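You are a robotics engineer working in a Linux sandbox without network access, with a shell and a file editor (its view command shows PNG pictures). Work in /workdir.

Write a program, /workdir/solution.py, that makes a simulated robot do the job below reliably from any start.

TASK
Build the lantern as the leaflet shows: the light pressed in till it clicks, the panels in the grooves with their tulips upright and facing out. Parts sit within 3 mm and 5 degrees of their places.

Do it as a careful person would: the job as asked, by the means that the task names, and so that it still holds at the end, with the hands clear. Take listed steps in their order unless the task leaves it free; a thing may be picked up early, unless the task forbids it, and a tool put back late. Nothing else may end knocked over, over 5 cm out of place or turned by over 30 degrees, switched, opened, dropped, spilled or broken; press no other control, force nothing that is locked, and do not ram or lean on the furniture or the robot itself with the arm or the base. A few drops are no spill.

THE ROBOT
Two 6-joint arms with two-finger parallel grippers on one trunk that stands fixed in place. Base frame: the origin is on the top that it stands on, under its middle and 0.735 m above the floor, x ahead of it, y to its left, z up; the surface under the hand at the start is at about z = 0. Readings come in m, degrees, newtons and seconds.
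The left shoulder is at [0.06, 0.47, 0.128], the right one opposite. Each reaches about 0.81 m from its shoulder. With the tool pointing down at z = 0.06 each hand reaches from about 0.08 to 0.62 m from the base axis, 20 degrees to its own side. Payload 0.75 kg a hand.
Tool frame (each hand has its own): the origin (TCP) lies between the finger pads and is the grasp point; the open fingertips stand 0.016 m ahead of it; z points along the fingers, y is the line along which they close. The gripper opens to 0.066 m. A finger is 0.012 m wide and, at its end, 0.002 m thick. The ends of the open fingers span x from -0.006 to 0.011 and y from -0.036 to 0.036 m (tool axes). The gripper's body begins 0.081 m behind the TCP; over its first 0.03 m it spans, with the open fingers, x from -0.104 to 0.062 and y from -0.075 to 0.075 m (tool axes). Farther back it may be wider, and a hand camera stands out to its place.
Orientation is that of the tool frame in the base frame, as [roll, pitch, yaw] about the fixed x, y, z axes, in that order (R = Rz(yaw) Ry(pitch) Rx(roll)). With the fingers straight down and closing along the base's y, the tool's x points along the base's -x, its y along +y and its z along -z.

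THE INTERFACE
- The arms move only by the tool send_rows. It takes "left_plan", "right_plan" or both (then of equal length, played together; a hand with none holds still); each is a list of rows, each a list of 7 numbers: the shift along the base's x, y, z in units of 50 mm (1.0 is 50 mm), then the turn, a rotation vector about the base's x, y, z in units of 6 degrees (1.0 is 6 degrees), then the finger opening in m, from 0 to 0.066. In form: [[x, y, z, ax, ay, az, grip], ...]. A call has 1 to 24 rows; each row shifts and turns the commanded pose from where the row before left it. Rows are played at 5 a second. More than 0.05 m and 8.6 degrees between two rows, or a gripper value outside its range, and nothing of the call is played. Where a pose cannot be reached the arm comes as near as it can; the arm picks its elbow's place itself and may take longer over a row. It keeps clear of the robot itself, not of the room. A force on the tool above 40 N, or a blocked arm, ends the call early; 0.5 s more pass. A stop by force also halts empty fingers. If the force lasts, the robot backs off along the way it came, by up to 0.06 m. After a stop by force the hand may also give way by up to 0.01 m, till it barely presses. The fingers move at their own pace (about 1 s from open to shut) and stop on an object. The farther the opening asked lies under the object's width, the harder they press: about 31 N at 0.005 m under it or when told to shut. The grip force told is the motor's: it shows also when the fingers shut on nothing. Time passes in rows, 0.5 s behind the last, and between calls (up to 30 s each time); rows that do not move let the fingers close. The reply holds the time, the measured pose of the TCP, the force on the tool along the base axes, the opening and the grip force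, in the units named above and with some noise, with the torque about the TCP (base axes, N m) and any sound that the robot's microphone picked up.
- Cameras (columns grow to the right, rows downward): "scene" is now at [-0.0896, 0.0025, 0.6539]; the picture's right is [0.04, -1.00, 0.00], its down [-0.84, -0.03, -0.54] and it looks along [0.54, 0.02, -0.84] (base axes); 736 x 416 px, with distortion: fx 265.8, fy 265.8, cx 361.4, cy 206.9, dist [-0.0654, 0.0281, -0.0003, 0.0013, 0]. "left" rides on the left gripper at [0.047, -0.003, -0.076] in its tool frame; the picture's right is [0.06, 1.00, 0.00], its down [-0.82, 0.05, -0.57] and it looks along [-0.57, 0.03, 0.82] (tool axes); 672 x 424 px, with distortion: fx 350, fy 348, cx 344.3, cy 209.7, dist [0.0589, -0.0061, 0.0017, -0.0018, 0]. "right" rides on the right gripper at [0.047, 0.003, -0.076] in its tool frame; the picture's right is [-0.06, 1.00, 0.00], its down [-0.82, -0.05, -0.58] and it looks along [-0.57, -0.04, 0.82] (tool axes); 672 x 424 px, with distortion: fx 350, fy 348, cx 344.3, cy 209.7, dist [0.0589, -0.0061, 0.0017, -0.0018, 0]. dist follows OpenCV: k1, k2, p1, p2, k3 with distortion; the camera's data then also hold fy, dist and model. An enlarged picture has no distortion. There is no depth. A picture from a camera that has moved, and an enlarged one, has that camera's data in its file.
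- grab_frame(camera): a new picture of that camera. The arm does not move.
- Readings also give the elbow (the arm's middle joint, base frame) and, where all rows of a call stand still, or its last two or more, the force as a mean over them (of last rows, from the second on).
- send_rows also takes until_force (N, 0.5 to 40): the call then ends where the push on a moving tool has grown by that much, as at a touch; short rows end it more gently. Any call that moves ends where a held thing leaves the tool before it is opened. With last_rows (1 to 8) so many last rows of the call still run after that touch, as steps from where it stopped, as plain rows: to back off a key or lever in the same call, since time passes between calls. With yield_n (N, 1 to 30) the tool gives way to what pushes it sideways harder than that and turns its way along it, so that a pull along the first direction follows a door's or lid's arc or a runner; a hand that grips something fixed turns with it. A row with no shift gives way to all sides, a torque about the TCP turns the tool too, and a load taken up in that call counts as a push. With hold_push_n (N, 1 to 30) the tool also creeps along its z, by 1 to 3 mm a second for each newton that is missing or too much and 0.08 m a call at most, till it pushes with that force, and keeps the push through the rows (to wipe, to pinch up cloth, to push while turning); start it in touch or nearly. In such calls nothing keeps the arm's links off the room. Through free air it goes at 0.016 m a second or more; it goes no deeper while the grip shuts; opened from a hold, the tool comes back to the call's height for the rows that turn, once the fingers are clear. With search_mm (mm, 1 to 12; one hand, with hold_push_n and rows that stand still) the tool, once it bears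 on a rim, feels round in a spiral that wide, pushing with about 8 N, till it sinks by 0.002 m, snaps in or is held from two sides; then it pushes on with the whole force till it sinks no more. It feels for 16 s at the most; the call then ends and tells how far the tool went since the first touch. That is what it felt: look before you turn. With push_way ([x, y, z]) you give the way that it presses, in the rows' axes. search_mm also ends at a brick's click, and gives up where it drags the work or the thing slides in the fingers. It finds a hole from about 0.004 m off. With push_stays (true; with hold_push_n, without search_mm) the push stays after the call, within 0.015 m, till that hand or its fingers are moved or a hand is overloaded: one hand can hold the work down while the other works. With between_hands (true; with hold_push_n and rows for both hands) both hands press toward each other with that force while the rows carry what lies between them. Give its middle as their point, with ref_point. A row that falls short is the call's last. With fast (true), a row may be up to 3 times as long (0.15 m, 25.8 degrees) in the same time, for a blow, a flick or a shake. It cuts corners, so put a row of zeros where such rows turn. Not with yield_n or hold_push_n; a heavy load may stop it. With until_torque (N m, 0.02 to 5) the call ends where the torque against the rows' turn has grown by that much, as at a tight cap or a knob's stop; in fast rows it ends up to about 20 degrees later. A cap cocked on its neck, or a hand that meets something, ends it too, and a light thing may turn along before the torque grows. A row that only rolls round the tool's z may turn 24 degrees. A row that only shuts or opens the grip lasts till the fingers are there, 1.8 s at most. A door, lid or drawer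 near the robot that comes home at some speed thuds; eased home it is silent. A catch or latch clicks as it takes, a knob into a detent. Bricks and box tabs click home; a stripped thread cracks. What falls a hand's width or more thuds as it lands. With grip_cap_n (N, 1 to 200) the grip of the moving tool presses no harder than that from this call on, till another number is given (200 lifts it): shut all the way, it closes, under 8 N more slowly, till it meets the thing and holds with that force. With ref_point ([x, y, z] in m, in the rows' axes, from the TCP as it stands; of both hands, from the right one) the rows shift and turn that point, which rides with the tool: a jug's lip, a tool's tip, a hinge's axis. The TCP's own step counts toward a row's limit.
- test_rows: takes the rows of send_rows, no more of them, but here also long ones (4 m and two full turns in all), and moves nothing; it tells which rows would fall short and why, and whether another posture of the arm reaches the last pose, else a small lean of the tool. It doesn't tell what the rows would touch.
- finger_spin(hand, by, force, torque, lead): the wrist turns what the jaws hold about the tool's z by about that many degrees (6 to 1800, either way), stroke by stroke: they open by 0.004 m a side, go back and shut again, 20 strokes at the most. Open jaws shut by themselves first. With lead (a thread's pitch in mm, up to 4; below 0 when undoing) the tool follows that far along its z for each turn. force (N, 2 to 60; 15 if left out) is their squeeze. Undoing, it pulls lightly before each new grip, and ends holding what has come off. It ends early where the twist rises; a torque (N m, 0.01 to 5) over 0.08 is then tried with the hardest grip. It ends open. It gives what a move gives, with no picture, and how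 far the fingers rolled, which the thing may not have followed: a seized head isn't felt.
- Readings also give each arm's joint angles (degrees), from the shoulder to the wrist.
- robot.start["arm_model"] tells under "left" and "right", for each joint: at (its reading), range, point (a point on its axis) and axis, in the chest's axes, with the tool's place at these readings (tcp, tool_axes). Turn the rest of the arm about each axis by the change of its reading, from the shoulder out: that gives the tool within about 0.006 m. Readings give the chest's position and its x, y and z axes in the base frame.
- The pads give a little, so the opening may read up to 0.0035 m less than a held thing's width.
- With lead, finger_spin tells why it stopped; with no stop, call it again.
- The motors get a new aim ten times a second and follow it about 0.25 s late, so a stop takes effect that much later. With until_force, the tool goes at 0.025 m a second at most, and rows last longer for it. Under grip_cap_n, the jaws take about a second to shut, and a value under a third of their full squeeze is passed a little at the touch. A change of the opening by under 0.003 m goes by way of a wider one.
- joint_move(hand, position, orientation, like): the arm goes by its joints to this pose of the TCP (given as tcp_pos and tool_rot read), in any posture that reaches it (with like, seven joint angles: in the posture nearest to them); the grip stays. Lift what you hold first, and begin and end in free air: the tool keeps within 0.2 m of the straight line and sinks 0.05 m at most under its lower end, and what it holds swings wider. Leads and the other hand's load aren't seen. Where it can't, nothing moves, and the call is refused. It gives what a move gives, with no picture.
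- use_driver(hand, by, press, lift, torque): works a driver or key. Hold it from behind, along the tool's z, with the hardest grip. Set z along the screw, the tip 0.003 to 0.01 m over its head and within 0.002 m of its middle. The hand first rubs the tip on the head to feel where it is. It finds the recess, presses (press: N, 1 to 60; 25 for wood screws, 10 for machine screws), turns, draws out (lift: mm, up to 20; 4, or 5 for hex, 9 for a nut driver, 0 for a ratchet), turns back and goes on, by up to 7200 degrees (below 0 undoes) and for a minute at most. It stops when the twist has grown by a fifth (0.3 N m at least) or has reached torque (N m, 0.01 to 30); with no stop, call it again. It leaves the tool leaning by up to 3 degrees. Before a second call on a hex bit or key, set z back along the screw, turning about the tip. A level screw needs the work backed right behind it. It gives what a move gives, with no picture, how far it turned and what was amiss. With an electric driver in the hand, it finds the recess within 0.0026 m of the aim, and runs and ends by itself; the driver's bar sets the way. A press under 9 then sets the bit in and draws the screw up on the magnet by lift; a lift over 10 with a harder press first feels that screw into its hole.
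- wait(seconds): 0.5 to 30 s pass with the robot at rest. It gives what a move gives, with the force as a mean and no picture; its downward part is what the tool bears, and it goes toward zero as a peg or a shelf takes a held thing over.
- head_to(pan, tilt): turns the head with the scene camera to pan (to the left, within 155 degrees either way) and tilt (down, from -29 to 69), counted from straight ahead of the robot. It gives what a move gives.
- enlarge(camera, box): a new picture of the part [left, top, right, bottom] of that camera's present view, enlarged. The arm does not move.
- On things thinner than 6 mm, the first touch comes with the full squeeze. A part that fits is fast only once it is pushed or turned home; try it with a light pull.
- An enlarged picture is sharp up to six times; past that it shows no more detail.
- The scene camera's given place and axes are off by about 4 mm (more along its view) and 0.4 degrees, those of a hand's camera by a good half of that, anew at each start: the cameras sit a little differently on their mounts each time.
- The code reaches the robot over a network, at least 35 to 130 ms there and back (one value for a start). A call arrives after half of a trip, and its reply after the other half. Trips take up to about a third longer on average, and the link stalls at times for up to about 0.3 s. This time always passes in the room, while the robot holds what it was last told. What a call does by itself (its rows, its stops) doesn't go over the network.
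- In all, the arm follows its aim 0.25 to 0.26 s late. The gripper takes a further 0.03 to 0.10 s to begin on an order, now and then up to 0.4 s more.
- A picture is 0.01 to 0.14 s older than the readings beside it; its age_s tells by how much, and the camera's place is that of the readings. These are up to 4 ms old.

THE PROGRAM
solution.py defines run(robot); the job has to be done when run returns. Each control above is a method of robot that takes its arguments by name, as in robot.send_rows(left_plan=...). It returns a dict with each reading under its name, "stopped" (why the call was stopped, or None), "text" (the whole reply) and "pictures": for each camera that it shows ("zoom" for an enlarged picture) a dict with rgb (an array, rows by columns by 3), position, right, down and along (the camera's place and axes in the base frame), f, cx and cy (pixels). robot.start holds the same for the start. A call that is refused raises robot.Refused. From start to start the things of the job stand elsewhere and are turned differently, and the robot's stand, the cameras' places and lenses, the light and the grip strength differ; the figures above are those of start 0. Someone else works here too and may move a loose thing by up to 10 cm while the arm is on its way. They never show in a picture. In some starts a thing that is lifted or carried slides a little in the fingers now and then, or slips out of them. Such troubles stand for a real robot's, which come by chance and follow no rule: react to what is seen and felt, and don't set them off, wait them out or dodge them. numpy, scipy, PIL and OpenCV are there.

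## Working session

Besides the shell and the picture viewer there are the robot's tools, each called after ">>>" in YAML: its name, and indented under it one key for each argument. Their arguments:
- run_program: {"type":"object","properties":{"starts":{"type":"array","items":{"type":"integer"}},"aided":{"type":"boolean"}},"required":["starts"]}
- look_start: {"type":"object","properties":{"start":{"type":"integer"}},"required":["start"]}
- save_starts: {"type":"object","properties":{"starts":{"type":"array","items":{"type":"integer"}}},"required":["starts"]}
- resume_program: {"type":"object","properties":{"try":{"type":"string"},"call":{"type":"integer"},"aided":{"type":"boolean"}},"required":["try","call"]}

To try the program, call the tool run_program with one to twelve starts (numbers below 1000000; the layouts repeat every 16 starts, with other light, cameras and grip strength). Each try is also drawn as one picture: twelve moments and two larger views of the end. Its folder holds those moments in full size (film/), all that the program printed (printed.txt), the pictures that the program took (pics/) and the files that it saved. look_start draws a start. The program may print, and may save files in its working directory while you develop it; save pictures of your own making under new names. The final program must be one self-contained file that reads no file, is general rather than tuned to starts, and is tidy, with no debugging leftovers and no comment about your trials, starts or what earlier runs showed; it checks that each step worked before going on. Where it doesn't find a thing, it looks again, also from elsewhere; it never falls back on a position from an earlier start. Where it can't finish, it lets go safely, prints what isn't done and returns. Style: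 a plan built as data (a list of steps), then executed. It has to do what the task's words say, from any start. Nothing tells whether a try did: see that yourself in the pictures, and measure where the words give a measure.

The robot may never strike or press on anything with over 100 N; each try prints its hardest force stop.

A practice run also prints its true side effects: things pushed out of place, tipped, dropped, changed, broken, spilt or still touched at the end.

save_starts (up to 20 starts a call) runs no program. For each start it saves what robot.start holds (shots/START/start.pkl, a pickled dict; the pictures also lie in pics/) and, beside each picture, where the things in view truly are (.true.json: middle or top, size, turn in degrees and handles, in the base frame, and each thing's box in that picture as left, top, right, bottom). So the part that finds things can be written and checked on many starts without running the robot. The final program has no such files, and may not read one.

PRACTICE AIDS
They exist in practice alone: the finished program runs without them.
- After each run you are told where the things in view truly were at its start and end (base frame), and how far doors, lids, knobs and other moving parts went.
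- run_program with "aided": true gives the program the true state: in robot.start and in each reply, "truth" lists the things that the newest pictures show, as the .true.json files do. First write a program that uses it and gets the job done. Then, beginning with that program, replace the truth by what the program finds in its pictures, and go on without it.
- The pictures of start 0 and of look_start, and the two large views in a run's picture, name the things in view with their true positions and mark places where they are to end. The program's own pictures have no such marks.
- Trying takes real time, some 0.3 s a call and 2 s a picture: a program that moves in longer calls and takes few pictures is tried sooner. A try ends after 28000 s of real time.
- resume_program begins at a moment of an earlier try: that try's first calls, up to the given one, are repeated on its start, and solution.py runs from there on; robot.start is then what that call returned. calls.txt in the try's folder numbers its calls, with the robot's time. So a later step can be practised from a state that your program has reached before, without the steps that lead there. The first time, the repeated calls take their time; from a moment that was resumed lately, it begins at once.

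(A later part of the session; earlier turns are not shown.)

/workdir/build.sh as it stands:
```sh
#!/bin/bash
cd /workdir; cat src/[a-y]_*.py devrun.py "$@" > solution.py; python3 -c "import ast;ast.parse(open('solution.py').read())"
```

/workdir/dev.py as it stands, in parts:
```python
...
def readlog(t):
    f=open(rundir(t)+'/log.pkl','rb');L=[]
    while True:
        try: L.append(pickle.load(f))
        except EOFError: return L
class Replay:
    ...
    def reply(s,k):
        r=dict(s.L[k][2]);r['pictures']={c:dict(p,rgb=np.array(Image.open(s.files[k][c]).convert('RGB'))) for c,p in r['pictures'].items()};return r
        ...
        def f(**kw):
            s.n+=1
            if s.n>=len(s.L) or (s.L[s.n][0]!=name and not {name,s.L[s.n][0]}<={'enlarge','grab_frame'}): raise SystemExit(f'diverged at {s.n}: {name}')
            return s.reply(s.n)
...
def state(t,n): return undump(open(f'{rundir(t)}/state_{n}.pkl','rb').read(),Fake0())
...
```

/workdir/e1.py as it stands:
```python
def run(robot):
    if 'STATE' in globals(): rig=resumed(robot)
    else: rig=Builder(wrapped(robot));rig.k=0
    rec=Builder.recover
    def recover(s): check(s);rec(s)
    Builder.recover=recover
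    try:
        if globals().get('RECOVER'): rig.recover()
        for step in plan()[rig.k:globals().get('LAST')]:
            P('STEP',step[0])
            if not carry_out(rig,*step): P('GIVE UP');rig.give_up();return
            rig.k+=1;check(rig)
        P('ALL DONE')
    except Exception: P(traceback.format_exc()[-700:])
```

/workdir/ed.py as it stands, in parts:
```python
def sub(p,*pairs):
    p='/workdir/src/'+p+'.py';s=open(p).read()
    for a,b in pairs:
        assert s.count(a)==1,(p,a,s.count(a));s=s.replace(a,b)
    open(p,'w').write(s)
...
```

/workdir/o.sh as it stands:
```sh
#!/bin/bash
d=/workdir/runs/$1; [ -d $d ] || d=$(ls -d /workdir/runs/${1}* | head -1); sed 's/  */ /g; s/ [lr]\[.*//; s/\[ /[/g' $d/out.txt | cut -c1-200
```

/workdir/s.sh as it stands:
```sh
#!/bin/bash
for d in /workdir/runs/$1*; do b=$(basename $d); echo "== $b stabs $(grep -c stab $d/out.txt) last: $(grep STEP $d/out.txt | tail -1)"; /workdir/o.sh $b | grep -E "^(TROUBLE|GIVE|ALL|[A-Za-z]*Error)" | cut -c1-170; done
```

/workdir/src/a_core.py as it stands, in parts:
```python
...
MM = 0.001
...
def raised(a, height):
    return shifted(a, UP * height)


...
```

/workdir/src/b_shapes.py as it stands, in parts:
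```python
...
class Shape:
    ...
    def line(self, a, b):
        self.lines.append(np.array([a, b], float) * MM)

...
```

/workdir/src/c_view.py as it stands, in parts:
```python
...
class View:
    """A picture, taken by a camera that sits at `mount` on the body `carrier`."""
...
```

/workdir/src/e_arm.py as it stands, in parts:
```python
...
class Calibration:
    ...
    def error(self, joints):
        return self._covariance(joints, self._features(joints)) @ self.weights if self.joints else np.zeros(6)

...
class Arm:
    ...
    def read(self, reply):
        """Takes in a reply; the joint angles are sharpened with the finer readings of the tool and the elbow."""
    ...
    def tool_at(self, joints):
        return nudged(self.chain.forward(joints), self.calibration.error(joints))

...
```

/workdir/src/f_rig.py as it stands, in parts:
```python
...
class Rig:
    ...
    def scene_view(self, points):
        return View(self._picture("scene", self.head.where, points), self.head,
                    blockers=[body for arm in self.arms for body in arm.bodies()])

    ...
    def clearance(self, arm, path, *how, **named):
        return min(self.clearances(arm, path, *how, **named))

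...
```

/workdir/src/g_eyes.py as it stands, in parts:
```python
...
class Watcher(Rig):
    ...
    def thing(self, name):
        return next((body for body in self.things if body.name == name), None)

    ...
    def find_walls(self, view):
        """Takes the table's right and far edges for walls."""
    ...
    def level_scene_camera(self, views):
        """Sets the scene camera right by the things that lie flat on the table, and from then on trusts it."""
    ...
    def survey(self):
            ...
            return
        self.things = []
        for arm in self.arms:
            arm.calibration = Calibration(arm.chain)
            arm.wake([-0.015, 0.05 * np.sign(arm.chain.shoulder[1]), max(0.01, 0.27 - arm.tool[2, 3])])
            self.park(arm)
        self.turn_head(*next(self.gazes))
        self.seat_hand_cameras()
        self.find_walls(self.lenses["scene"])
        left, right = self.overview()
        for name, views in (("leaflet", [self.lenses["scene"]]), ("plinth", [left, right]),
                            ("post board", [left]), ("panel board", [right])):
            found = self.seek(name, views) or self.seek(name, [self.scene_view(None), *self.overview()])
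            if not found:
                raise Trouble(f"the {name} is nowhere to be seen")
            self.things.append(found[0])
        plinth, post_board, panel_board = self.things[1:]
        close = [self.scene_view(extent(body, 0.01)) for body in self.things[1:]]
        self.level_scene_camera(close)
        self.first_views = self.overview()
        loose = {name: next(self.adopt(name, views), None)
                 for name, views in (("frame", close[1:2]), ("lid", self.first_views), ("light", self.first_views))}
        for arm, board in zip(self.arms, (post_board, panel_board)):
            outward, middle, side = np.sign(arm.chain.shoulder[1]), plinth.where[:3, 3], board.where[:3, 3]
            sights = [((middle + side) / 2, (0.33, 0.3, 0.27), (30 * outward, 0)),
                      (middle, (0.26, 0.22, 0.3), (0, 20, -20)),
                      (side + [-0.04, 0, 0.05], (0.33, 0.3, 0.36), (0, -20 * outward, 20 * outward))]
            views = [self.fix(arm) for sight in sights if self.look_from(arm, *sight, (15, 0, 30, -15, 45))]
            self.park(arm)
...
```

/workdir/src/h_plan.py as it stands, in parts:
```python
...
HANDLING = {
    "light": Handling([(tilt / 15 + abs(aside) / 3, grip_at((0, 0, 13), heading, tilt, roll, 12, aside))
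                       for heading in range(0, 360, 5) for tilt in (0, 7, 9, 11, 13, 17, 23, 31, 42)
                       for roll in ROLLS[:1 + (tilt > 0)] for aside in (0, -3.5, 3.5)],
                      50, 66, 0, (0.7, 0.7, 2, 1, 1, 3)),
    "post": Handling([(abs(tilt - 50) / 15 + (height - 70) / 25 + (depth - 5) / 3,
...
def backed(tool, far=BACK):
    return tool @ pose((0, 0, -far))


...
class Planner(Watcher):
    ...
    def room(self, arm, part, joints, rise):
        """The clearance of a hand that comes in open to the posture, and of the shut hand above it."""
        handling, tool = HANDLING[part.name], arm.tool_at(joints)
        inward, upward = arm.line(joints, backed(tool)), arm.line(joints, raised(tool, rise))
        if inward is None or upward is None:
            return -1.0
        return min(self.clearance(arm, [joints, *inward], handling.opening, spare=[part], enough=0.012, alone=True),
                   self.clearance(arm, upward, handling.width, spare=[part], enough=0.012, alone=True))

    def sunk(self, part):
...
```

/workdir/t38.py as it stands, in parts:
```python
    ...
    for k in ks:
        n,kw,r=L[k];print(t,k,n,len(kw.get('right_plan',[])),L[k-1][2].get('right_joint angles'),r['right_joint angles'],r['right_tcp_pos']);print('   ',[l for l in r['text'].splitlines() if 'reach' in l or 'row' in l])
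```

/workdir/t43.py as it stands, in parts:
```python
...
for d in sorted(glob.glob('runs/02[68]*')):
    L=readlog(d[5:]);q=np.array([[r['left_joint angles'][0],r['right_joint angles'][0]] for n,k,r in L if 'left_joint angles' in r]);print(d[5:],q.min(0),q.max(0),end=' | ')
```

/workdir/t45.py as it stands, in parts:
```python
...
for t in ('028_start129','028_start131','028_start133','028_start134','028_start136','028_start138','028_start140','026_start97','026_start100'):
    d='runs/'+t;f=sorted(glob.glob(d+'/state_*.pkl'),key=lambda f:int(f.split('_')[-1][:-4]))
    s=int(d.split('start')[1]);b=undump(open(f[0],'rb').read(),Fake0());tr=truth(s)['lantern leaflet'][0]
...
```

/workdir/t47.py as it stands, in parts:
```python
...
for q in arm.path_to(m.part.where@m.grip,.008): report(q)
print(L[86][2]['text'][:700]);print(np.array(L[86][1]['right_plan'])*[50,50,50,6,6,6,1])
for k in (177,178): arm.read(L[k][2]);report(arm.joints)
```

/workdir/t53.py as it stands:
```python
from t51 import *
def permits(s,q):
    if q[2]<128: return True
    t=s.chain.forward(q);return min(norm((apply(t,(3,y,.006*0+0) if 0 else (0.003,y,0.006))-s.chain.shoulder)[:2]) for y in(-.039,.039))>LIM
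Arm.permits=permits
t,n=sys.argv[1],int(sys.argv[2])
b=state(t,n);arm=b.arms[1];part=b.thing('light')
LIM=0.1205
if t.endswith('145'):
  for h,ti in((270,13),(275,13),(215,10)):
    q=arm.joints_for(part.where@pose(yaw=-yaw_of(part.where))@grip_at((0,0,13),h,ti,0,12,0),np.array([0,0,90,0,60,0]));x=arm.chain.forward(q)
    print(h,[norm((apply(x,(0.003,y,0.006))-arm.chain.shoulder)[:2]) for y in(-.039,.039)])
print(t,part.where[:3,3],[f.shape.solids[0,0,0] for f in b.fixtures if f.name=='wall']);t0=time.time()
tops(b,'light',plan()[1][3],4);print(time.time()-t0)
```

```bash
cd /workdir && kill -- -$(cat /tmp/bash_jobs.1000/c3f10fe0eef6/pid); sed -n 60,200p dev.py; sed -n 1,110p src/c_view.py; head -20 runs/029_start145/calls.txt; ls runs/029_start145/pics | head -8
```

```text
def readlog(t):
    f=open(rundir(t)+'/log.pkl','rb');L=[]
    while True:
        try: L.append(pickle.load(f))
        except EOFError: return L
class Replay:
    class Refused(Exception): pass
    def __init__(s,t):
        s.d=rundir(t);s.L=readlog(t);s.n=0;s.files={};fs=[f for f in sorted(glob.glob(s.d+'/pics/*.png'),key=lambda f:int(f.split('/')[-1].split('_')[0]))]
        first=fs[0].split('/')[-1].split('_')[0];s.files[0]={c:f'{s.d}/pics/{first}_{c}.png' for c in s.L[0][2]['pictures']}
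        fs=[f for f in fs if f not in s.files[0].values()]
        for k,(n,kw,r) in enumerate(s.L):
            if k and r['pictures']: s.files[k]={c:fs.pop(0) for c in r['pictures']}
        s.start=s.reply(0)
    def reply(s,k):
        r=dict(s.L[k][2]);r['pictures']={c:dict(p,rgb=np.array(Image.open(s.files[k][c]).convert('RGB'))) for c,p in r['pictures'].items()};return r
    def __getattr__(s,name):
        def f(**kw):
            s.n+=1
            if s.n>=len(s.L) or (s.L[s.n][0]!=name and not {name,s.L[s.n][0]}<={'enlarge','grab_frame'}): raise SystemExit(f'diverged at {s.n}: {name}')
            return s.reply(s.n)
        return f
class Fake0:
    def __init__(s): s.n=0
def state(t,n): return undump(open(f'{rundir(t)}/state_{n}.pkl','rb').read(),Fake0())
def pics(t,pat='*'): return sorted(glob.glob(f'{rundir(t)}/pics/{pat}.png'),key=lambda f:int(f.split('/')[-1].split('_')[0]))
# ---------------------------------------------------------------- pictures
class Body:
    """Something with a pose in the room (where) and that pose's covariance (doubt; mm, degrees)."""

    def __init__(self, name, shape=None, where=None, doubt=None):
        self.name, self.shape, self.where = name, shape, where
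        self.doubt = doubt_of(0) if doubt is None else doubt
        self.evidence = 0.0  # for each of the ways round that it may be


class View:
    """A picture, taken by a camera that sits at `mount` on the body `carrier`."""
    BINS = 12

    def __init__(self, picture, carrier=None, mount=None, blockers=()):
        self.rgb = np.ascontiguousarray(picture["rgb"])
        self.size = np.array(self.rgb.shape[1::-1])
        axes = np.column_stack([picture[key] for key in ("right", "down", "along")])
        self.told = pose(picture["position"], Rotation.from_matrix(axes).as_matrix())
        self.carrier = carrier or Body("camera", where=self.told)
        self.mount = np.eye(4) if mount is None else mount
        self.blockers = list(blockers)
        self.focal = np.array([picture["f"], picture.get("fy", picture["f"])], float)
        self.centre = np.array([picture["cx"], picture["cy"]], float)
        self.dist = np.array(picture.get("dist", np.zeros(5)), float)
        self.smooth = cv2.GaussianBlur(self.rgb.astype(np.float32), (0, 0), 0.8)
        self._edges = {}

    @property
    def place(self):
        """The camera's pose: x to the picture's right, y down, z along the view."""
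        return self.carrier.where @ self.mount

    def pixels_of(self, local):
        depth = np.maximum(local[..., 2], 1e-3)
        x, y = np.clip(local[..., 0] / depth, -2.5, 2.5), np.clip(local[..., 1] / depth, -2.5, 2.5)
        if self.dist.any():
            k1, k2, p1, p2, k3 = self.dist.tolist()
            r = x * x + y * y
            scale = 1 + r * (k1 + r * (k2 + r * k3)) + 2 * (p1 * y + p2 * x)
            x, y = x * scale + p2 * r, y * scale + p1 * r
        return np.stack([x, y], -1) * self.focal + self.centre

    def project(self, points):
        return self.pixels_of(apply(inverse(self.place), points))

    def on_level(self, pixels, z):
        """Where the rays of these pixels meet the level z."""
        flat = ((np.asarray(pixels, float) - self.centre) / self.focal).reshape(-1, 1, 2)
        flat = cv2.undistortPoints(flat, np.eye(3), self.dist).reshape(-1, 2)
        ways = np.c_[flat, np.ones(len(flat))] @ self.place[:3, :3].T
        return self.place[:3, 3] + ways * (z - self.place[2, 3]) / np.minimum(ways[:, 2:], -1e-3)

    def shows(self, points, bodies=(), margin=3):
        """Which of the points lie in the picture and behind none of the bodies, nor behind the robot."""
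        local = apply(inverse(self.place), points)
        pixels = self.pixels_of(local)
        keep = (local[:, 2] > 0.01) & ((pixels >= margin) & (pixels < self.size - 1 - margin)).all(1)
        for body in (*bodies, *self.blockers):
            keep[keep] = ~hidden(points[keep], self.place[:3, 3], body)
        return keep

    def colours(self, pixels):
        grid = np.asarray(pixels, np.float32).reshape(len(pixels), -1, 2)
        values = cv2.remap(self.smooth, grid, None, cv2.INTER_LINEAR, borderMode=cv2.BORDER_REPLICATE)
        return values.reshape(np.shape(pixels)[:-1] + (3,))

    def edge_maps(self, slack):
        """For each direction of an edge's normal, how clearly such an edge lies within slack pixels (0 to 255)."""
        if not self._edges:
            gx = cv2.Sobel(tone(self.smooth), cv2.CV_32F, 1, 0, scale=0.125)
            gy = cv2.Sobel(tone(self.smooth), cv2.CV_32F, 0, 1, scale=0.125)
            xx, xy, yy = (cv2.GaussianBlur(product.sum(2), (0, 0), 0.8) for product in (gx * gx, gx * gy, gy * gy))
            strength, angle = np.sqrt(np.hypot(xx - yy, 2 * xy)), 0.5 * np.arctan2(2 * xy, xx - yy)
            clear = strength ** 2 / (strength ** 2 + max(0.018, 3 * float(np.median(strength))) ** 2)
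            clear *= np.clip(2 * (1.1 - cv2.blur(strength, (9, 9)) / (strength + 1e-4)), 0, 1)
            offs = (np.square(wrap(angle - k * np.pi / self.BINS, np.pi) / 0.3) for k in range(self.BINS))
            self._edges[0] = np.array([(255 * clear / (1 + off * off * off)).astype(np.uint8) for off in offs])
        if slack not in self._edges:
            disc = cv2.getStructuringElement(cv2.MORPH_ELLIPSE, (2 * slack + 1,) * 2)
            self._edges[slack] = np.array([cv2.GaussianBlur(cv2.dilate(layer, disc), (0, 0), 0.4 + 0.5 * slack)
                                           for layer in self._edges[0]])
        return self._edges[slack]

    def since(self, earlier, bodies):
        """The same view without the edges that an earlier one from there has, or that lie on the bodies."""
        news = copy.copy(self)
        news._edges = {0: np.uint8(self.edge_maps(0) * (1 - earlier.edge_maps(1) / 255) ** 2)}
        for body, layer in itertools.product(bodies, news._edges[0]):
            cv2.fillConvexPoly(layer, cv2.convexHull(self.project(extent(body, 2 * MM)).astype(np.int32)), 0)
        return news


def tone(rgb):
    """Log brightness and two log colour ratios, in which an edge looks alike in sun and shade."""
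    return np.log(rgb + 25) @ np.array([[1 / 3, 1.5, 0.5], [1 / 3, -1.5, 0.5], [1 / 3, 0, -1]], np.float32)


def hidden(points, eye, body):
    """Which of the points the body hides from the eye."""
    if not len(body.shape.solids) or not len(points):
        return np.zeros(len(points), bool)
    back = inverse(body.where)
    start = apply(back, points)[:, None]
    way = apply(back, eye) - start
    way[np.abs(way) < 1e-9] = 1e-9
    a, b = (body.shape.solids[:, 0] + 5e-5 - start) / way, (body.shape.solids[:, 1] - 5e-5 - start) / way
    enter, leave = np.minimum(a, b).max(2), np.maximum(a, b).min(2)
    return ((enter < leave) & (leave > 0) & (leave < 1)).any(1)

1 1.0 s joint_move
2 5.6 s send_rows
3 6.6 s joint_move
4 11.8 s send_rows
5 12.9 s head_to
6 14.0 s wait
7 14.1 s grab_frame
8 14.2 s grab_frame
9 14.6 s grab_frame
10 15.0 s enlarge
11 15.0 s enlarge
12 26.8 s enlarge
13 26.8 s enlarge
14 26.9 s enlarge
15 27.2 s enlarge
16 27.3 s enlarge
17 29.8 s enlarge
18 31.4 s enlarge
19 32.0 s enlarge
20 37.9 s send_rows
000_left.json
000_left.png
000_right.json
000_right.png
000_scene.json
000_scene.png
009_scene.json
009_scene.png
```

```bash
cd /workdir && cat > t54.py <<'E'
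from dev import *
import re
for d in sorted(glob.glob('runs/02[5689]_start*')):
    t=d.split('/')[1];n=min(int(re.findall(r'state_(\d+)',f)[0]) for f in glob.glob(d+'/state_*'))
    try: b=state(t,n)
    except Exception as e: print(t,e);continue
    if not b.thing('plinth'): continue
    r=Replay(t);k=max(k for k,l in enumerate(r.L[:n]) if l[0]=='wait')+1;pic=r.reply(k)['pictures']['scene']
    o=[];pl=b.thing('plinth').where[:3,3]
    for v in (View(pic),View(pic,b.head)):
        b.fixtures=[];b.find_walls(v);e=[f.shape.solids[0,0,0] for f in b.fixtures];o+=[e[0]+pl[1],e[1]-pl[0]]
    print(t,(np.array(o)/MM).round(),(pl/MM).round())
E
python3 t54.py
```

```text
025_start59 [622. 431. 616. 429.] [315. -74.  28.]
025_start60 [616. 437. 616. 429.] [317. -18.  28.]
025_start61 [626. 428. 618. 428.] [318. -78.  28.]
025_start64 [618. 436. 618. 432.] [316. -72.  28.]
025_start65 [609. 428. 615. 430.] [216. -21.  28.]
025_start66 [620. 426. 616. 428.] [322. -78.  28.]
025_start67 [629. 431. 617. 429.] [315. -79.  28.]
025_start81 [621. 431. 615. 431.] [215. -25.  28.]
026_start100 [613. 419. 617. 429.] [313. -73.  28.]
026_start102 [609. 432. 615. 428.] [314.  29.  28.]
026_start104 [608. 421. 614. 431.] [317.  22.  28.]
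026_start108 [616. 431. 614. 429.] [315. -20.  28.]
026_start113 [605. 419. 615. 431.] [221. -17.  28.]
026_start97 [616. 435. 616. 431.] [219. -18.  28.]
026_start98 [620. 434. 618. 430.] [318. -72.  28.]
026_start99 [620. 433. 616. 427.] [313. -72.  28.]
028_start129 [629. 435. 615. 431.] [217. -27.  28.]
028_start131 [610. 424. 614. 430.] [314. -68.  28.]
028_start133 [629. 444. 617. 432.] [310. -77.  28.]
028_start134 [617. 431. 617. 429.] [323.  27.  28.]
028_start136 [620. 424. 616. 428.] [318.  26.  28.]
028_start138 [628. 444. 618. 430.] [312. -76.  28.]
028_start140 [616. 432. 614. 432.] [314. -24.  28.]
028_start143 [517. 559. 513. 559.] [193. -75.  28.]
029_start145 [613. 432. 615. 430.] [220. -19.  28.]
029_start152 [620. 431. 616. 431.] [311.  28.  28.]
029_start153 [612. 410. 616. 428.] [312. -78.  28.]
029_start154 [622. 433. 616. 431.] [319. -78.  28.]
029_start155 [615. 433. 617. 429.] [317. -77.  28.]
029_start157 [618. 439. 618. 433.] [319. -70.  28.]
029_start158 [610. 412. 618. 430.] [322. -78.  28.]
029_start159 [619. 441. 615. 431.] [317.  23.  28.]
```

```bash
cd /workdir && cat > /tmp/e.py <<'E'
from ed import *
sub('src/h_plan.py','''        handling, tool = HANDLING[part.name], arm.tool_at(joints)
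        inward, upward = arm.line(joints, backed(tool)), arm.line(joints, raised(tool, rise))
        if inward is None or upward is None:
            return -1.0
        return min(self.clearance(arm, [joints, *inward], handling.opening, spare=[part], enough=0.012, alone=True),
                   self.clearance(arm, upward, handling.width, spare=[part], enough=0.012, alone=True))
''','''        handling, tool, least = HANDLING[part.name], arm.tool_at(joints), 0.012
        for end, opening in ((tool, handling.opening), (backed(tool), handling.opening),
                             (raised(tool, rise), handling.width)):
            path = least > -1 * MM and arm.line(joints, end)
            if not path:
                return -1.0
            least = min(least, self.clearance(arm, path, opening, spare=[part], enough=0.012, alone=True))
        return least
''')
sub('src/g_eyes.py','''        self.find_walls(self.lenses["scene"])
''','')
sub('src/g_eyes.py','''        self.level_scene_camera(close)
''','''        self.level_scene_camera(close)
        self.find_walls(self.scene_view(None))
''')
E
cat ed.py; PYTHONPATH=. python3 /tmp/e.py; sed -i 's/LIM=0.1205/LIM=0.125/; s/plan()\[1\]\[3\],4)/plan()[1][3],3)/' t53.py; timeout 500 python3 t53.py 029_start145 47 | cut -c1-250
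```

```text
def sub(p,*pairs):
    p='/workdir/src/'+p+'.py';s=open(p).read()
    for a,b in pairs:
        assert s.count(a)==1,(p,a,s.count(a));s=s.replace(a,b)
    open(p,'w').write(s)
def between(p,a,b,new):
    p='/workdir/src/'+p+'.py';s=open(p).read();assert s.count(a)==1,(a,s.count(a))
    i=s.index(a);j=s.index(b,i+len(a)) if b else len(s);open(p,'w').write(s[:i]+new+s[j:])
270 [0.1267469803215669, 0.1747742224560732]
275 [0.12374775646164217, 0.17687847622157926]
215 [0.16199707720460044, 0.1415804358939274]
029_start145 [ 0.15 -0.35  0.01] [np.float64(0.6320000000000001), np.float64(0.6520000000000001)]
r6.6 t13 tilt 13 [-4. -0. 25.] [ 60. -19. 151.  -7.  60. 153.] [ 68.  22.  95.   7.  51. -27.] | S panel board 9.0@[11 33 16] panel 4.8@[ 64  11 -80] foot 7.8@[-99 -26 -90] | E plinth 4.9@[ 11 -39  16] q3 up 93.0
r7.3 t13 tilt 13 [ 3. -2. 25.] [ 53. -17. 149.  -2.  60. 168.] [72. 21. 96. -1. 50.  6.] | S panel board 8.9@[ 11 -33  16] panel 4.7@[ 41 -16 -86] foot 5.3@[-106  -17  -92] | E plinth 4.9@[ 11 -39  16] q3 up 94.0
r7.4 t13 tilt 13 [ 4.  0. 25.] [ 59. -19. 151.  -8.  59. 148.] [ 69.  21.  96.   8.  51. -32.] | S panel board 9.0@[11 33 16] panel 3.7@[ 45  15 -87] | E plinth 4.9@[ 11 -39  16] q3 up 94.0
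493.86082315444946Traceback (most recent call last):
  File "/tmp/e.py", line 2, in <module>
    sub('src/h_plan.py','''        handling, tool = HANDLING[part.name], arm.tool_at(joints)
    ~~~^^^^^^^^^^^^^^^^^^^^^^^^^^^^^^^^^^^^^^^^^^^^^^^^^^^^^^^^^^^^^^^^^^^^^^^^^^^^^^^^^^^^^
            inward, upward = arm.line(joints, backed(tool)), arm.line(joints, raised(tool, rise))
            ^^^^^^^^^^^^^^^^^^^^^^^^^^^^^^^^^^^^^^^^^^^^^^^^^^^^^^^^^^^^^^^^^^^^^^^^^^^^^^^^^^^^^
    ...<11 lines>...
            return least
            ^^^^^^^^^^^^
    ''')
    ^^^^
  File "/workdir/ed.py", line 2, in sub
    p='/workdir/src/'+p+'.py';s=open(p).read()
                                ~~~~^^^
FileNotFoundError: [Errno 2] No such file or directory: '/workdir/src/src/h_plan.py.py'
```

```bash
cd /workdir && python3 - <<'E'
s=open('/tmp/e.py').read()
s=s.replace("from ed import *","from ed import sub as S\ndef sub(p,a,b): S(p[4:-3],(a,b))")
open('/tmp/e.py','w').write(s)
E
PYTHONPATH=. python3 /tmp/e.py; sed -i 's/plan()\[1\]\[3\],3)/plan()[1][3],1)/' t53.py; timeout 500 python3 -m cProfile -s cumtime t53.py 029_start145 47 | cut -c1-200 | head -45
```

```text
270 [0.1267469803215669, 0.1747742224560732]
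275 [0.12374775646164217, 0.17687847622157926]
215 [0.16199707720460044, 0.1415804358939274]
029_start145 [ 0.15 -0.35  0.01] [np.float64(0.6320000000000001), np.float64(0.6520000000000001)]
r6.7 t13 tilt 13 [-4. -0. 25.] [ 60. -19. 151.  -7.  60. 153.] [ 68.  22.  95.   7.  51. -27.] | S panel board 9.0@[11 33 16] panel 4.8@[ 64  11 -80] foot 7.8@[-99 -26 -90] | E plinth 4.9@[ 11 -39  16
169.5212643146515
         130736130 function calls (127928534 primitive calls) in 170.448 seconds

   Ordered by: cumulative time

   ncalls  tottime  percall  cumtime  percall filename:lineno(function)
    435/1    0.005    0.000  170.449  170.449 {built-in method builtins.exec}
        1    0.000    0.000  170.449  170.449 t53.py:1(<module>)
        1    0.016    0.016  169.520  169.520 t51.py:18(tops)
        1    0.085    0.085  169.408  169.408 h_plan.py:135(best_move)
1812607/21407    0.287    0.000  169.043    0.008 {built-in method builtins.next}
    28426    0.182    0.000  169.023    0.006 h_plan.py:117(costs)
    69029    0.581    0.000  127.526    0.002 e_arm.py:125(joints_for)
    34160    0.268    0.000  114.139    0.003 h_plan.py:89(posture)
   223930    0.846    0.000  109.681    0.000 e_arm.py:43(error)
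1346941/429553    0.632    0.000  100.518    0.000 {built-in method builtins.sorted}
    30168    0.141    0.000  100.285    0.003 h_plan.py:124(<genexpr>)
   223930    8.298    0.000   93.014    0.000 e_arm.py:12(_features)
   223930    2.582    0.000   53.016    0.000 d_chain.py:31(jacobian)
     4044    0.061    0.000   52.847    0.013 h_plan.py:99(room)
   245582   16.956    0.000   39.779    0.000 d_chain.py:17(links)
353643/326435    0.383    0.000   34.574    0.000 {built-in method builtins.min}
     6680    0.122    0.000   27.328    0.004 e_arm.py:134(line)
   274839   11.965    0.000   25.031    0.000 d_chain.py:36(postures)
   447860    6.594    0.000   22.882    0.000 numeric.py:1556(cross)
     6679    0.026    0.000   22.365    0.003 f_rig.py:110(clearance)
    17495    1.659    0.000   22.294    0.001 f_rig.py:83(clearances)
   206519    0.398    0.000   21.571    0.000 d_chain.py:57(nearest)
  2275238    3.636    0.000   20.414    0.000 a_core.py:35(turn)
      924    0.004    0.000   17.582    0.019 h_plan.py:130(<genexpr>)
   223930    6.353    0.000   15.820    0.000 e_arm.py:23(_covariance)
  2275238   15.631    0.000   15.631    0.000 {Rodrigues}
  1343580    4.127    0.000   14.730    0.000 numeric.py:1482(moveaxis)
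   223930    3.508    0.000   12.154    0.000 _shape_base_impl.py:1092(kron)
  3582880    7.394    0.000   11.602    0.000 numeric.py:1420(normalize_axis_tuple)
  1869827    3.270    0.000    9.699    0.000 a_core.py:45(pose)
  2782919    9.060    0.000    9.060    0.000 {method 'reduce' of 'numpy.ufunc' objects}
  2793879    6.508    0.000    8.983    0.000 _twodim_base_impl.py:176(eye)
    10732    0.022    0.000    7.698    0.001 e_arm.py:115(tool_at)
   895720    2.693    0.000    6.874    0.000 _shape_base_impl.py:518(expand_dims)
```

```bash
cd /workdir && ./build.sh e1.py
```

```text
(no output)
```

>>> run_program:
  starts: [161,177,166,168,175,172,165,163]

```text
start 161: the program ran to its end; ended at 918 s after 584 calls; force stops 0; side effects: none; picture: runs/033_start161/film.png
truly, at the start (base frame, m): lantern plinth middle [0.216, -0.025, 0.014], turned -90.0 degrees; grooved post middle [0.161, 0.351, 0.089], turned 0.0 degrees; tulip panel middle [0.164, -0.245, 0.073], turned -90.0 degrees; grooved post middle [0.161, 0.287, 0.089], turned 0.0 degrees; tulip panel middle [0.234, -0.245, 0.073], turned -90.0 degrees; grooved post middle [0.161, 0.223, 0.089], turned -180.0 degrees; tulip panel middle [0.304, -0.245, 0.073], turned -90.0 degrees; grooved post middle [0.161, 0.159, 0.089], turned -90.0 degrees; tulip panel middle [0.374, -0.245, 0.073], turned -90.0 degrees; top frame middle [0.311, 0.255, 0.026], turned -90.0 degrees; lantern lid middle [0.338, -0.457, 0.025], turned 66.0 degrees; puck light middle [0.149, -0.358, 0.023], turned 121.0 degrees; lantern leaflet middle [0.526, 0.065, 0.133], turned -91.0 degrees; post board middle [0.266, 0.255, 0.013], turned -90.0 degrees; panel board middle [0.266, -0.305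, 0.013], turned -90.0 degrees
truly, at the end (base frame, m): lantern plinth middle [0.216, -0.025, 0.014], turned -90.0 degrees; grooved post middle [0.271, 0.03, 0.092], turned -180.0 degrees; tulip panel middle [0.161, -0.024, 0.092], turned -90.0 degrees; grooved post middle [0.271, -0.08, 0.092], turned 90.0 degrees; tulip panel middle [0.216, -0.079, 0.092], turned 0.0 degrees; grooved post middle [0.161, 0.03, 0.092], turned -90.0 degrees; tulip panel middle [0.271, -0.024, 0.092], turned 90.0 degrees; grooved post middle [0.161, -0.08, 0.092], turned 0.0 degrees; tulip panel middle [0.215, 0.03, 0.092], turned -180.0 degrees; top frame middle [0.216, -0.024, 0.163], turned 0.0 degrees; lantern lid middle [0.217, -0.024, 0.178], turned -180.0 degrees; panel board middle [0.266, -0.305, 0.013], turned -90.0 degrees; post board middle [0.266, 0.255, 0.013], turned -90.0 degrees

start 177: the program ran to its end; ended at 558 s after 778 calls; force stops 0; side effects: none; picture: runs/033_start177/film.png
truly, at the start (base frame, m): lantern plinth middle [0.216, -0.025, 0.014], turned -90.0 degrees; grooved post middle [0.161, 0.351, 0.089], turned 0.0 degrees; tulip panel middle [0.164, -0.245, 0.073], turned -90.0 degrees; grooved post middle [0.161, 0.287, 0.089], turned 0.0 degrees; tulip panel middle [0.234, -0.245, 0.073], turned -90.0 degrees; grooved post middle [0.161, 0.223, 0.089], turned -180.0 degrees; tulip panel middle [0.304, -0.245, 0.073], turned -90.0 degrees; grooved post middle [0.161, 0.159, 0.089], turned -90.0 degrees; tulip panel middle [0.374, -0.245, 0.073], turned -90.0 degrees; top frame middle [0.311, 0.255, 0.026], turned -90.0 degrees; lantern lid middle [0.338, -0.457, 0.025], turned 66.0 degrees; puck light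 middle [0.149, -0.358, 0.023], turned 121.0 degrees; post board middle [0.266, 0.255, 0.013], turned -90.0 degrees; lantern leaflet middle [0.526, 0.065, 0.133], turned -91.0 degrees; panel board middle [0.266, -0.305, 0.013], turned -90.0 degrees
truly, at the end (base frame, m): lantern plinth middle [0.216, -0.025, 0.014], turned -90.0 degrees; grooved post middle [0.161, 0.351, 0.089], turned 0.0 degrees; tulip panel middle [0.164, -0.245, 0.073], turned -90.0 degrees; grooved post middle [0.161, 0.287, 0.089], turned 0.0 degrees; tulip panel middle [0.234, -0.245, 0.073], turned -90.0 degrees; grooved post middle [0.161, 0.223, 0.089], turned -180.0 degrees; tulip panel middle [0.304, -0.245, 0.073], turned -90.0 degrees; grooved post middle [0.161, 0.159, 0.089], turned -90.0 degrees; tulip panel middle [0.374, -0.245, 0.073], turned -90.0 degrees; top frame middle [0.311, 0.255, 0.026], turned -90.0 degrees; lantern lid middle [0.338, -0.457, 0.025], turned 66.0 degrees; puck light middle [0.149, -0.358, 0.023], turned 121.0 degrees; panel board middle [0.266, -0.305, 0.013], turned -90.0 degrees; post board middle [0.266, 0.255, 0.013], turned -90.0 degrees
lay the light in its recess: no arm can bring a light to its place
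lay the light in its recess: the right arm was stopped: out of reach
lay the light in its recess: the right arm was stopped: out of reach
lay the light in its recess: the right arm was stopped: out of reach
lay the light in its recess: the right arm was stopped: out of reach
lay the light in its recess: no arm can bring a light to its place

start 166: the program ran to its end; ended at 930 s after 599 calls; force stops 0; side effects: none; picture: runs/033_start166/film.png
truly, at the start (base frame, m): lantern plinth middle [0.316, 0.025, 0.014], turned -90.0 degrees; grooved post middle [0.261, 0.401, 0.089], turned 0.0 degrees; tulip panel middle [0.264, -0.195, 0.073], turned -90.0 degrees; grooved post middle [0.261, 0.337, 0.089], turned 0.0 degrees; tulip panel middle [0.334, -0.195, 0.073], turned -90.0 degrees; grooved post middle [0.261, 0.273, 0.089], turned -180.0 degrees; tulip panel middle [0.404, -0.195, 0.073], turned -90.0 degrees; grooved post middle [0.261, 0.209, 0.089], turned -90.0 degrees; tulip panel middle [0.474, -0.195, 0.073], turned -90.0 degrees; top frame middle [0.411, 0.305, 0.026], turned -90.0 degrees; lantern lid middle [0.527, -0.338, 0.025], turned 151.0 degrees; puck light middle [0.29, -0.384, 0.023], turned 165.0 degrees; panel board middle [0.366, -0.255, 0.013], turned -90.0 degrees; post board middle [0.366, 0.305, 0.013], turned -90.0 degrees; lantern leaflet middle [0.627, 0.031, 0.133], turned -89.0 degrees
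truly, at the end (base frame, m): lantern plinth middle [0.316, 0.025, 0.014], turned -90.0 degrees; grooved post middle [0.371, -0.03, 0.092], turned 90.0 degrees; tulip panel middle [0.315, 0.08, 0.092], turned 180.0 degrees; grooved post middle [0.261, -0.03, 0.092], turned 0.0 degrees; grooved post middle [0.261, 0.08, 0.092], turned -90.0 degrees; tulip panel middle [0.261, 0.026, 0.092], turned -90.0 degrees; grooved post middle [0.371, 0.08, 0.092], turned 179.0 degrees; top frame middle [0.317, 0.026, 0.163], turned -90.0 degrees; lantern lid middle [0.317, 0.026, 0.178], turned -180.0 degrees; post board middle [0.366, 0.305, 0.013], turned -90.0 degrees; panel board middle [0.366, -0.255, 0.013], turned -90.0 degrees

start 168: the program ran to its end; ended at 1046 s after 676 calls; force stops 0; side effects: none; picture: runs/033_start168/film.png
truly, at the start (base frame, m): lantern plinth middle [0.316, 0.025, 0.014], turned -90.0 degrees; grooved post middle [0.261, 0.401, 0.089], turned 0.0 degrees; tulip panel middle [0.26, -0.211, 0.073], turned -89.0 degrees; grooved post middle [0.261, 0.337, 0.089], turned 0.0 degrees; tulip panel middle [0.33, -0.21, 0.073], turned -89.0 degrees; grooved post middle [0.261, 0.273, 0.089], turned -180.0 degrees; tulip panel middle [0.4, -0.209, 0.073], turned -89.0 degrees; grooved post middle [0.261, 0.209, 0.089], turned -90.0 degrees; tulip panel middle [0.47, -0.208, 0.073], turned -89.0 degrees; top frame middle [0.411, 0.305, 0.026], turned -90.0 degrees; lantern lid middle [0.388, -0.34, 0.027], turned -65.0 degrees; post board middle [0.366, 0.305, 0.013], turned -90.0 degrees; panel board middle [0.363, -0.269, 0.013], turned -89.0 degrees; lantern leaflet middle [0.63, 0.031, 0.133], turned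 -89.0 degrees
truly, at the end (base frame, m): lantern plinth middle [0.316, 0.025, 0.014], turned -90.0 degrees; grooved post middle [0.371, -0.03, 0.092], turned 90.0 degrees; tulip panel middle [0.26, 0.026, 0.092], turned -90.0 degrees; grooved post middle [0.261, -0.03, 0.092], turned 0.0 degrees; tulip panel middle [0.316, 0.08, 0.092], turned -180.0 degrees; grooved post middle [0.261, 0.08, 0.092], turned -90.0 degrees; grooved post middle [0.371, 0.08, 0.092], turned 179.0 degrees; top frame middle [0.315, 0.025, 0.163], turned -90.0 degrees; lantern lid middle [0.315, 0.025, 0.178], turned 0.0 degrees; post board middle [0.366, 0.305, 0.013], turned -90.0 degrees; panel board middle [0.363, -0.269, 0.013], turned -89.0 degrees
put the lid on: the right arm was stopped: stopped in row 10 (right hand): the held thing left the tool; the commanded pose is now the measured one

start 175: the program ran to its end; ended at 960 s after 622 calls; force stops 0; side effects: none; picture: runs/033_start175/film.png
truly, at the start (base frame, m): lantern plinth middle [0.316, 0.025, 0.014], turned -90.0 degrees; grooved post middle [0.261, 0.401, 0.089], turned 0.0 degrees; tulip panel middle [0.267, -0.199, 0.073], turned -95.0 degrees; grooved post middle [0.261, 0.337, 0.089], turned 0.0 degrees; tulip panel middle [0.337, -0.205, 0.073], turned -95.0 degrees; grooved post middle [0.261, 0.273, 0.089], turned -180.0 degrees; tulip panel middle [0.406, -0.211, 0.073], turned -95.0 degrees; grooved post middle [0.261, 0.209, 0.089], turned -90.0 degrees; tulip panel middle [0.476, -0.217, 0.073], turned -95.0 degrees; top frame middle [0.411, 0.305, 0.026], turned -90.0 degrees; lantern lid middle [0.312, -0.369, 0.027], turned 8.0 degrees; puck light middle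 [0.194, -0.308, 0.019], turned 52.0 degrees; post board middle [0.366, 0.305, 0.013], turned -90.0 degrees; panel board middle [0.363, -0.268, 0.013], turned -95.0 degrees; lantern leaflet middle [0.632, -0.025, 0.133], turned -90.0 degrees
truly, at the end (base frame, m): lantern plinth middle [0.316, 0.025, 0.014], turned -90.0 degrees; grooved post middle [0.371, -0.03, 0.092], turned 90.0 degrees; grooved post middle [0.261, -0.03, 0.092], turned 0.0 degrees; tulip panel middle [0.317, 0.08, 0.092], turned 180.0 degrees; grooved post middle [0.261, 0.08, 0.092], turned -90.0 degrees; tulip panel middle [0.261, 0.025, 0.092], turned -90.0 degrees; grooved post middle [0.371, 0.08, 0.092], turned -180.0 degrees; top frame middle [0.316, 0.026, 0.163], turned -90.0 degrees; lantern lid middle [0.316, 0.026, 0.178], turned 90.0 degrees; post board middle [0.366, 0.305, 0.013], turned -90.0 degrees; panel board middle [0.363, -0.268, 0.013], turned -95.0 degrees

start 172: the program ran to its end; ended at 946 s after 634 calls; force stops 0; side effects: none; picture: runs/033_start172/film.png
truly, at the start (base frame, m): lantern plinth middle [0.316, -0.025, 0.014], turned -90.0 degrees; grooved post middle [0.261, 0.351, 0.089], turned 0.0 degrees; tulip panel middle [0.26, -0.259, 0.073], turned -88.0 degrees; grooved post middle [0.261, 0.287, 0.089], turned 0.0 degrees; tulip panel middle [0.33, -0.256, 0.073], turned -88.0 degrees; grooved post middle [0.261, 0.223, 0.089], turned 180.0 degrees; tulip panel middle [0.4, -0.254, 0.073], turned -88.0 degrees; grooved post middle [0.261, 0.159, 0.089], turned -90.0 degrees; tulip panel middle [0.47, -0.252, 0.073], turned -88.0 degrees; top frame middle [0.411, 0.255, 0.026], turned -90.0 degrees; lantern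 lid middle [0.472, -0.402, 0.027], turned 134.0 degrees; puck light middle [0.214, -0.401, 0.021], turned -131.0 degrees; post board middle [0.366, 0.255, 0.013], turned -90.0 degrees; panel board middle [0.364, -0.315, 0.013], turned -88.0 degrees; lantern leaflet middle [0.632, -0.05, 0.133], turned -91.0 degrees
truly, at the end (base frame, m): lantern plinth middle [0.316, -0.025, 0.014], turned -90.0 degrees; grooved post middle [0.371, -0.08, 0.092], turned 90.0 degrees; tulip panel middle [0.261, -0.025, 0.092], turned -90.0 degrees; grooved post middle [0.261, -0.08, 0.092], turned 0.0 degrees; grooved post middle [0.261, 0.03, 0.092], turned -90.0 degrees; tulip panel middle [0.315, 0.03, 0.092], turned -180.0 degrees; grooved post middle [0.371, 0.03, 0.092], turned 180.0 degrees; tulip panel middle [0.316, -0.08, 0.092], turned 0.0 degrees; top frame middle [0.316, -0.025, 0.163], turned 0.0 degrees; lantern lid middle [0.316, -0.026, 0.178], turned 180.0 degrees; panel board middle [0.364, -0.315, 0.013], turned -88.0 degrees; post board middle [0.366, 0.255, 0.013], turned -90.0 degrees

start 165: the program ran to its end; ended at 861 s after 568 calls; force stops 0; side effects: none; picture: runs/033_start165/film.png
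truly, at the start (base frame, m): lantern plinth middle [0.316, -0.075, 0.014], turned -90.0 degrees; grooved post middle [0.261, 0.301, 0.089], turned 0.0 degrees; tulip panel middle [0.259, -0.308, 0.073], turned -89.0 degrees; grooved post middle [0.261, 0.237, 0.089], turned 0.0 degrees; tulip panel middle [0.329, -0.306, 0.073], turned -89.0 degrees; grooved post middle [0.261, 0.173, 0.089], turned -180.0 degrees; tulip panel middle [0.399, -0.305, 0.073], turned -89.0 degrees; grooved post middle [0.261, 0.109, 0.089], turned -90.0 degrees; tulip panel middle [0.469, -0.304, 0.073], turned -89.0 degrees; top frame middle [0.411, 0.205, 0.026], turned -90.0 degrees; lantern lid middle [0.398, -0.539, 0.023], turned -121.0 degrees; puck light middle [0.201, -0.281, 0.02], turned 109.0 degrees; post board middle [0.366, 0.205, 0.013], turned -90.0 degrees; panel board middle [0.362, -0.366, 0.013], turned -89.0 degrees; lantern leaflet middle [0.63, -0.075, 0.133], turned -89.0 degrees
truly, at the end (base frame, m): lantern plinth middle [0.316, -0.074, 0.014], turned -90.0 degrees; grooved post middle [0.371, -0.129, 0.092], turned 90.0 degrees; tulip panel middle [0.262, -0.074, 0.092], turned -90.0 degrees; grooved post middle [0.262, -0.129, 0.092], turned 0.0 degrees; tulip panel middle [0.317, -0.019, 0.092], turned 180.0 degrees; grooved post middle [0.261, -0.019, 0.092], turned -90.0 degrees; tulip panel middle [0.371, -0.073, 0.092], turned 90.0 degrees; grooved post middle [0.372, -0.019, 0.092], turned -180.0 degrees; tulip panel middle [0.317, -0.129, 0.092], turned 0.0 degrees; top frame middle [0.317, -0.074, 0.163], turned -90.0 degrees; lantern lid middle [0.318, -0.073, 0.178], turned 0.0 degrees; panel board middle [0.362, -0.366, 0.013], turned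 -89.0 degrees; post board middle [0.366, 0.205, 0.013], turned -90.0 degrees

start 163: the program ran to its end; ended at 811 s after 552 calls; force stops 0; side effects: none; picture: runs/033_start163/film.png
truly, at the start (base frame, m): lantern plinth middle [0.316, -0.075, 0.014], turned -90.0 degrees; grooved post middle [0.261, 0.301, 0.089], turned 0.0 degrees; tulip panel middle [0.262, -0.307, 0.073], turned -94.0 degrees; grooved post middle [0.261, 0.237, 0.089], turned 0.0 degrees; tulip panel middle [0.332, -0.312, 0.073], turned -94.0 degrees; grooved post middle [0.261, 0.173, 0.089], turned -180.0 degrees; tulip panel middle [0.402, -0.317, 0.073], turned -94.0 degrees; grooved post middle [0.261, 0.109, 0.089], turned -90.0 degrees; tulip panel middle [0.471, -0.322, 0.073], turned -94.0 degrees; top frame middle [0.411, 0.205, 0.026], turned -90.0 degrees; lantern lid middle [0.495, -0.472, 0.027], turned -132.0 degrees; puck light middle [0.307, -0.455, 0.023], turned 41.0 degrees; post board middle [0.366, 0.205, 0.013], turned -90.0 degrees; panel board middle [0.36, -0.374, 0.013], turned -94.0 degrees; lantern leaflet middle [0.632, -0.057, 0.133], turned -89.0 degrees
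truly, at the end (base frame, m): lantern plinth middle [0.316, -0.075, 0.014], turned -90.0 degrees; grooved post middle [0.371, -0.13, 0.092], turned 90.0 degrees; tulip panel middle [0.261, -0.075, 0.092], turned -90.0 degrees; grooved post middle [0.261, -0.13, 0.092], turned 0.0 degrees; tulip panel middle [0.316, -0.019, 0.092], turned -180.0 degrees; grooved post middle [0.371, -0.02, 0.092], turned 180.0 degrees; grooved post middle [0.261, -0.02, 0.092], turned -90.0 degrees; tulip panel middle [0.316, -0.13, 0.092], turned 0.0 degrees; top frame middle [0.316, -0.074, 0.163], turned -90.0 degrees; lantern lid middle [0.316, -0.075, 0.178], turned -90.0 degrees; panel board middle [0.36, -0.374, 0.013], turned -94.0 degrees; post board middle [0.366, 0.205, 0.013], turned -90.0 degrees
```

```bash
cd /workdir; ./s.sh 033 | cut -c1-220
```

```text
== 033_start161 stabs 11 last: STEP check the lantern
ALL DONE
== 033_start163 stabs 12 last: STEP check the lantern
ALL DONE
== 033_start165 stabs 12 last: STEP check the lantern
ALL DONE
== 033_start166 stabs 12 last: STEP check the lantern
ALL DONE
== 033_start168 stabs 13 last: STEP check the lantern
TROUBLE 611 put the lid on the right arm was stopped: stopped in row 10 (right hand): the held thing left the tool; the commanded pose is now the measured one
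ALL DONE
== 033_start172 stabs 14 last: STEP check the lantern
ALL DONE
== 033_start175 stabs 13 last: STEP check the lantern
ALL DONE
== 033_start177 stabs 0 last: STEP lay the light in its recess
TROUBLE 190 lay the light in its recess no arm can bring a light to its place
TROUBLE 299 lay the light in its recess the right arm was stopped: out of reach
TROUBLE 395 lay the light in its recess the right arm was stopped: out of reach
TROUBLE 507 lay the light in its recess the right arm was stopped: out of reach
TROUBLE 618 lay the light in its recess the right arm was stopped: out of reach
TROUBLE 777 lay the light in its recess no arm can bring a light to its place
GIVE UP
```

```bash
cd /workdir && sed -n 20,200p runs/033_start177/out.txt | grep -v "obs.*\(post\|panel \|frame\|lid\|plinth\|board\)" | cut -c1-200 | head -60; python3 - <<'E'
from dev import *
L=readlog('033_start177')
for k in (297,298,299,395):
    n,kw,r=L[k];print(k,n,len(kw.get('right_plan',[])),r['text'][:330].replace('\n',' | '),r.get('right_joint angles'),r.get('right_tcp_pos'))
b=state('033_start177',190);a=b.arms[1];print(a.calibration.error(np.array([55,-19,151,-3,60,160.])))
E
```

```text
  route 1 2 29 [23. 23.]
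  realign 0.9 0.9 0.88 0.88 [ 0. -0. -0. -0.  0. -0.]
  route 6 3 29 [23. 23.]
  realign 0.88 0.88 0.74 0.74 [ 0. -0. -0. -0. -0.  0.]
  obs 49 light 0.89 [-1.4  1.9  3.7 -0.1  0.2  0. ] r[-0.5 -0.6  2.1  0.1  0.3  0.1] 1.2s
state 49 350 MB
STEP lay the light in its recess
TROUBLE 190 lay the light in its recess no arm can bring a light to its place
state 190 362 MB
  route 1 2 27 [23. 23.]
  obs 195 light 0.89 [ 0.2 -0.2 -0.3  0.1 -0.1  0. ] 0.1s
take light right 10.28 [ 58. -22. 152.  -5.  58. 150.] [ 69.  22.  94.   6.  53. -25.]
  route 21 3 58 [23.  3.]
  realign 0.87 0.87 0.77 0.77 [ 0. -0. -0. -0. -0. -0.]
  obs 297 light 0.86 [ 0.2 -0.4 -0.3 -0.2 -0.3 -0. ] r[ 0.4 -1.5  0.8  0.   0.1  0. ] 1.0s
TROUBLE 299 lay the light in its recess the right arm was stopped: out of reach
state 299 362 MB
  route 6 2 51 [ 1. 23.]
  obs 307 light 0.89 [ 0.3 -0.4 -0.8  0.1 -0.  -0. ] 0.2s
take light right 10.49 [ 59. -21. 152.  -6.  58. 151.] [ 69.  23.  94.   6.  53. -25.]
  route 17 3 57 [23.  3.]
  realign 0.87 0.87 0.78 0.78 [ 0.  -0.  -0.1  0.   0.  -0. ]
  obs 393 light 0.86 [ 0.2 -0.2 -0.3 -0.2 -0.1 -0. ] r[ 0.1 -0.1 -0.3  0.  -0.1  0. ] 0.8s
TROUBLE 395 lay the light in its recess the right arm was stopped: out of reach
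state 395 362 MB
  route 30 3 57 [ 3. 23.]
  obs 403 light 0.90 [ 0.3 -0.4 -0.8  0.1  0.  -0. ] 0.2s
take light right 11.53 [ 59. -21. 152.  -6.  58. 151.] [ 69.  23.  94.   6.  53. -25.]
  route 17 3 57 [23.  2.]
  realign 0.88 0.88 0.78 0.78 [-0.  0.  0.  0. -0.  0.]
  obs 505 light 0.86 [ 0.2 -0.3 -0.5 -0.  -0.1 -0.1] r[ 0.4 -0.1 -0.3 -0.1 -0.1 -0.1] 0.8s
TROUBLE 507 lay the light in its recess the right arm was stopped: out of reach
state 507 362 MB
  route 25 3 56 [ 3. 23.]
  obs 515 light 0.90 [ 0.2 -0.2 -0.5  0.1  0.1 -0.2] 0.4s
take light right 13.4 [ 59. -21. 152.  -6.  58. 151.] [ 69.  23.  94.   6.  53. -25.]
  route 17 3 56 [23.  2.]
  realign 0.88 0.88 0.78 0.77 [ 0.  -0.  -0.  -0.  -0.  -0.3]
  obs 616 light 0.86 [ 0.2 -0.2 -0.4 -0.  -0.1 -0.3] r[-0.   0.1 -0.3  0.  -0.   0. ] 0.9s
TROUBLE 618 lay the light in its recess the right arm was stopped: out of reach
state 618 362 MB
  route 26 3 57 [ 2. 23.]
  obs 626 light 0.92 [ 0.   0.  -0.1  0.1  0.   3.4] 0.2s
  route 1 2 29 [23. 23.]
  realign 0.9 0.91 0.74 0.74 [ 0.1 -0.1 -0.1 -0.  -0.  -0.1]
  obs 630 light 0.91 [-0.9  1.2  1.9  0.3  0.3  4.2] r[ 0.1  0.3  0.2  0.   0.  -0. ] 1.4s
TROUBLE 777 lay the light in its recess no arm can bring a light to its place
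GIVE UP
  route 1 2 27 [23. 23.]
297 enlarge 0 1.80 times; it has an f, cx and cy of its own None None
298 send_rows 5 t: 226.2 | left_tcp_pos: [0.31, 0.4488, 0.3687] | left_tool_rot: [-179.9, 12.1, 175.3] | left_force: [0.4, 0.0, 0.0] | left_torque: [0.01, 0.01, 0.0] | left_opening: 0.066 | left_gripper_force: 0.1 | left_joint angles: [4.8, -22.2, 0.0, 85.3, 0.1, 104.8, 0.0] | left_elbow: [0.0019, 0.4752, 0.4281] | right_tcp_pos: [0.1472, -0.3513, 0.0603] | right_ [60.1, -24.5, 0.0, 148.8, -5.2, 64.9, 151.0] [0.1472, -0.3513, 0.0603]
299 send_rows 7 t: 227.6 | left_tcp_pos: [0.31, 0.4488, 0.3687] | left_tool_rot: [-179.9, 12.1, 175.3] | left_force: [-0.2, -1.7, -0.9] | left_torque: [0.01, -0.01, -0.02] | left_opening: 0.066 | left_gripper_force: 0.0 | left_joint angles: [4.8, -22.2, 0.0, 85.3, 0.1, 104.8, 0.0] | left_elbow: [0.0019, 0.4752, 0.4281] | right_tcp_pos: [0.1476, -0.3559, 0.0441] |  [59.0, -22.6, 0.0, 151.2, -5.4, 60.5, 150.9] [0.1476, -0.3559, 0.0441]
395 send_rows 7 t: 303.7 | left_tcp_pos: [0.31, 0.4488, 0.3687] | left_tool_rot: [-179.9, 12.1, 175.3] | left_force: [-0.2, -0.2, 0.5] | left_torque: [-0.04, 0.01, 0.0] | left_opening: 0.066 | left_gripper_force: 0.1 | left_joint angles: [4.8, -22.2, 0.0, 85.3, 0.1, 104.8, 0.0] | left_elbow: [0.0019, 0.4752, 0.4281] | right_tcp_pos: [0.1471, -0.3558, 0.0401] | rig [59.4, -21.7, 0.0, 151.5, -5.6, 59.6, 151.2] [0.1471, -0.3558, 0.0401]
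[ 1.01 -0.65 -1.43 -1.26 -0.59 -1.38]
```

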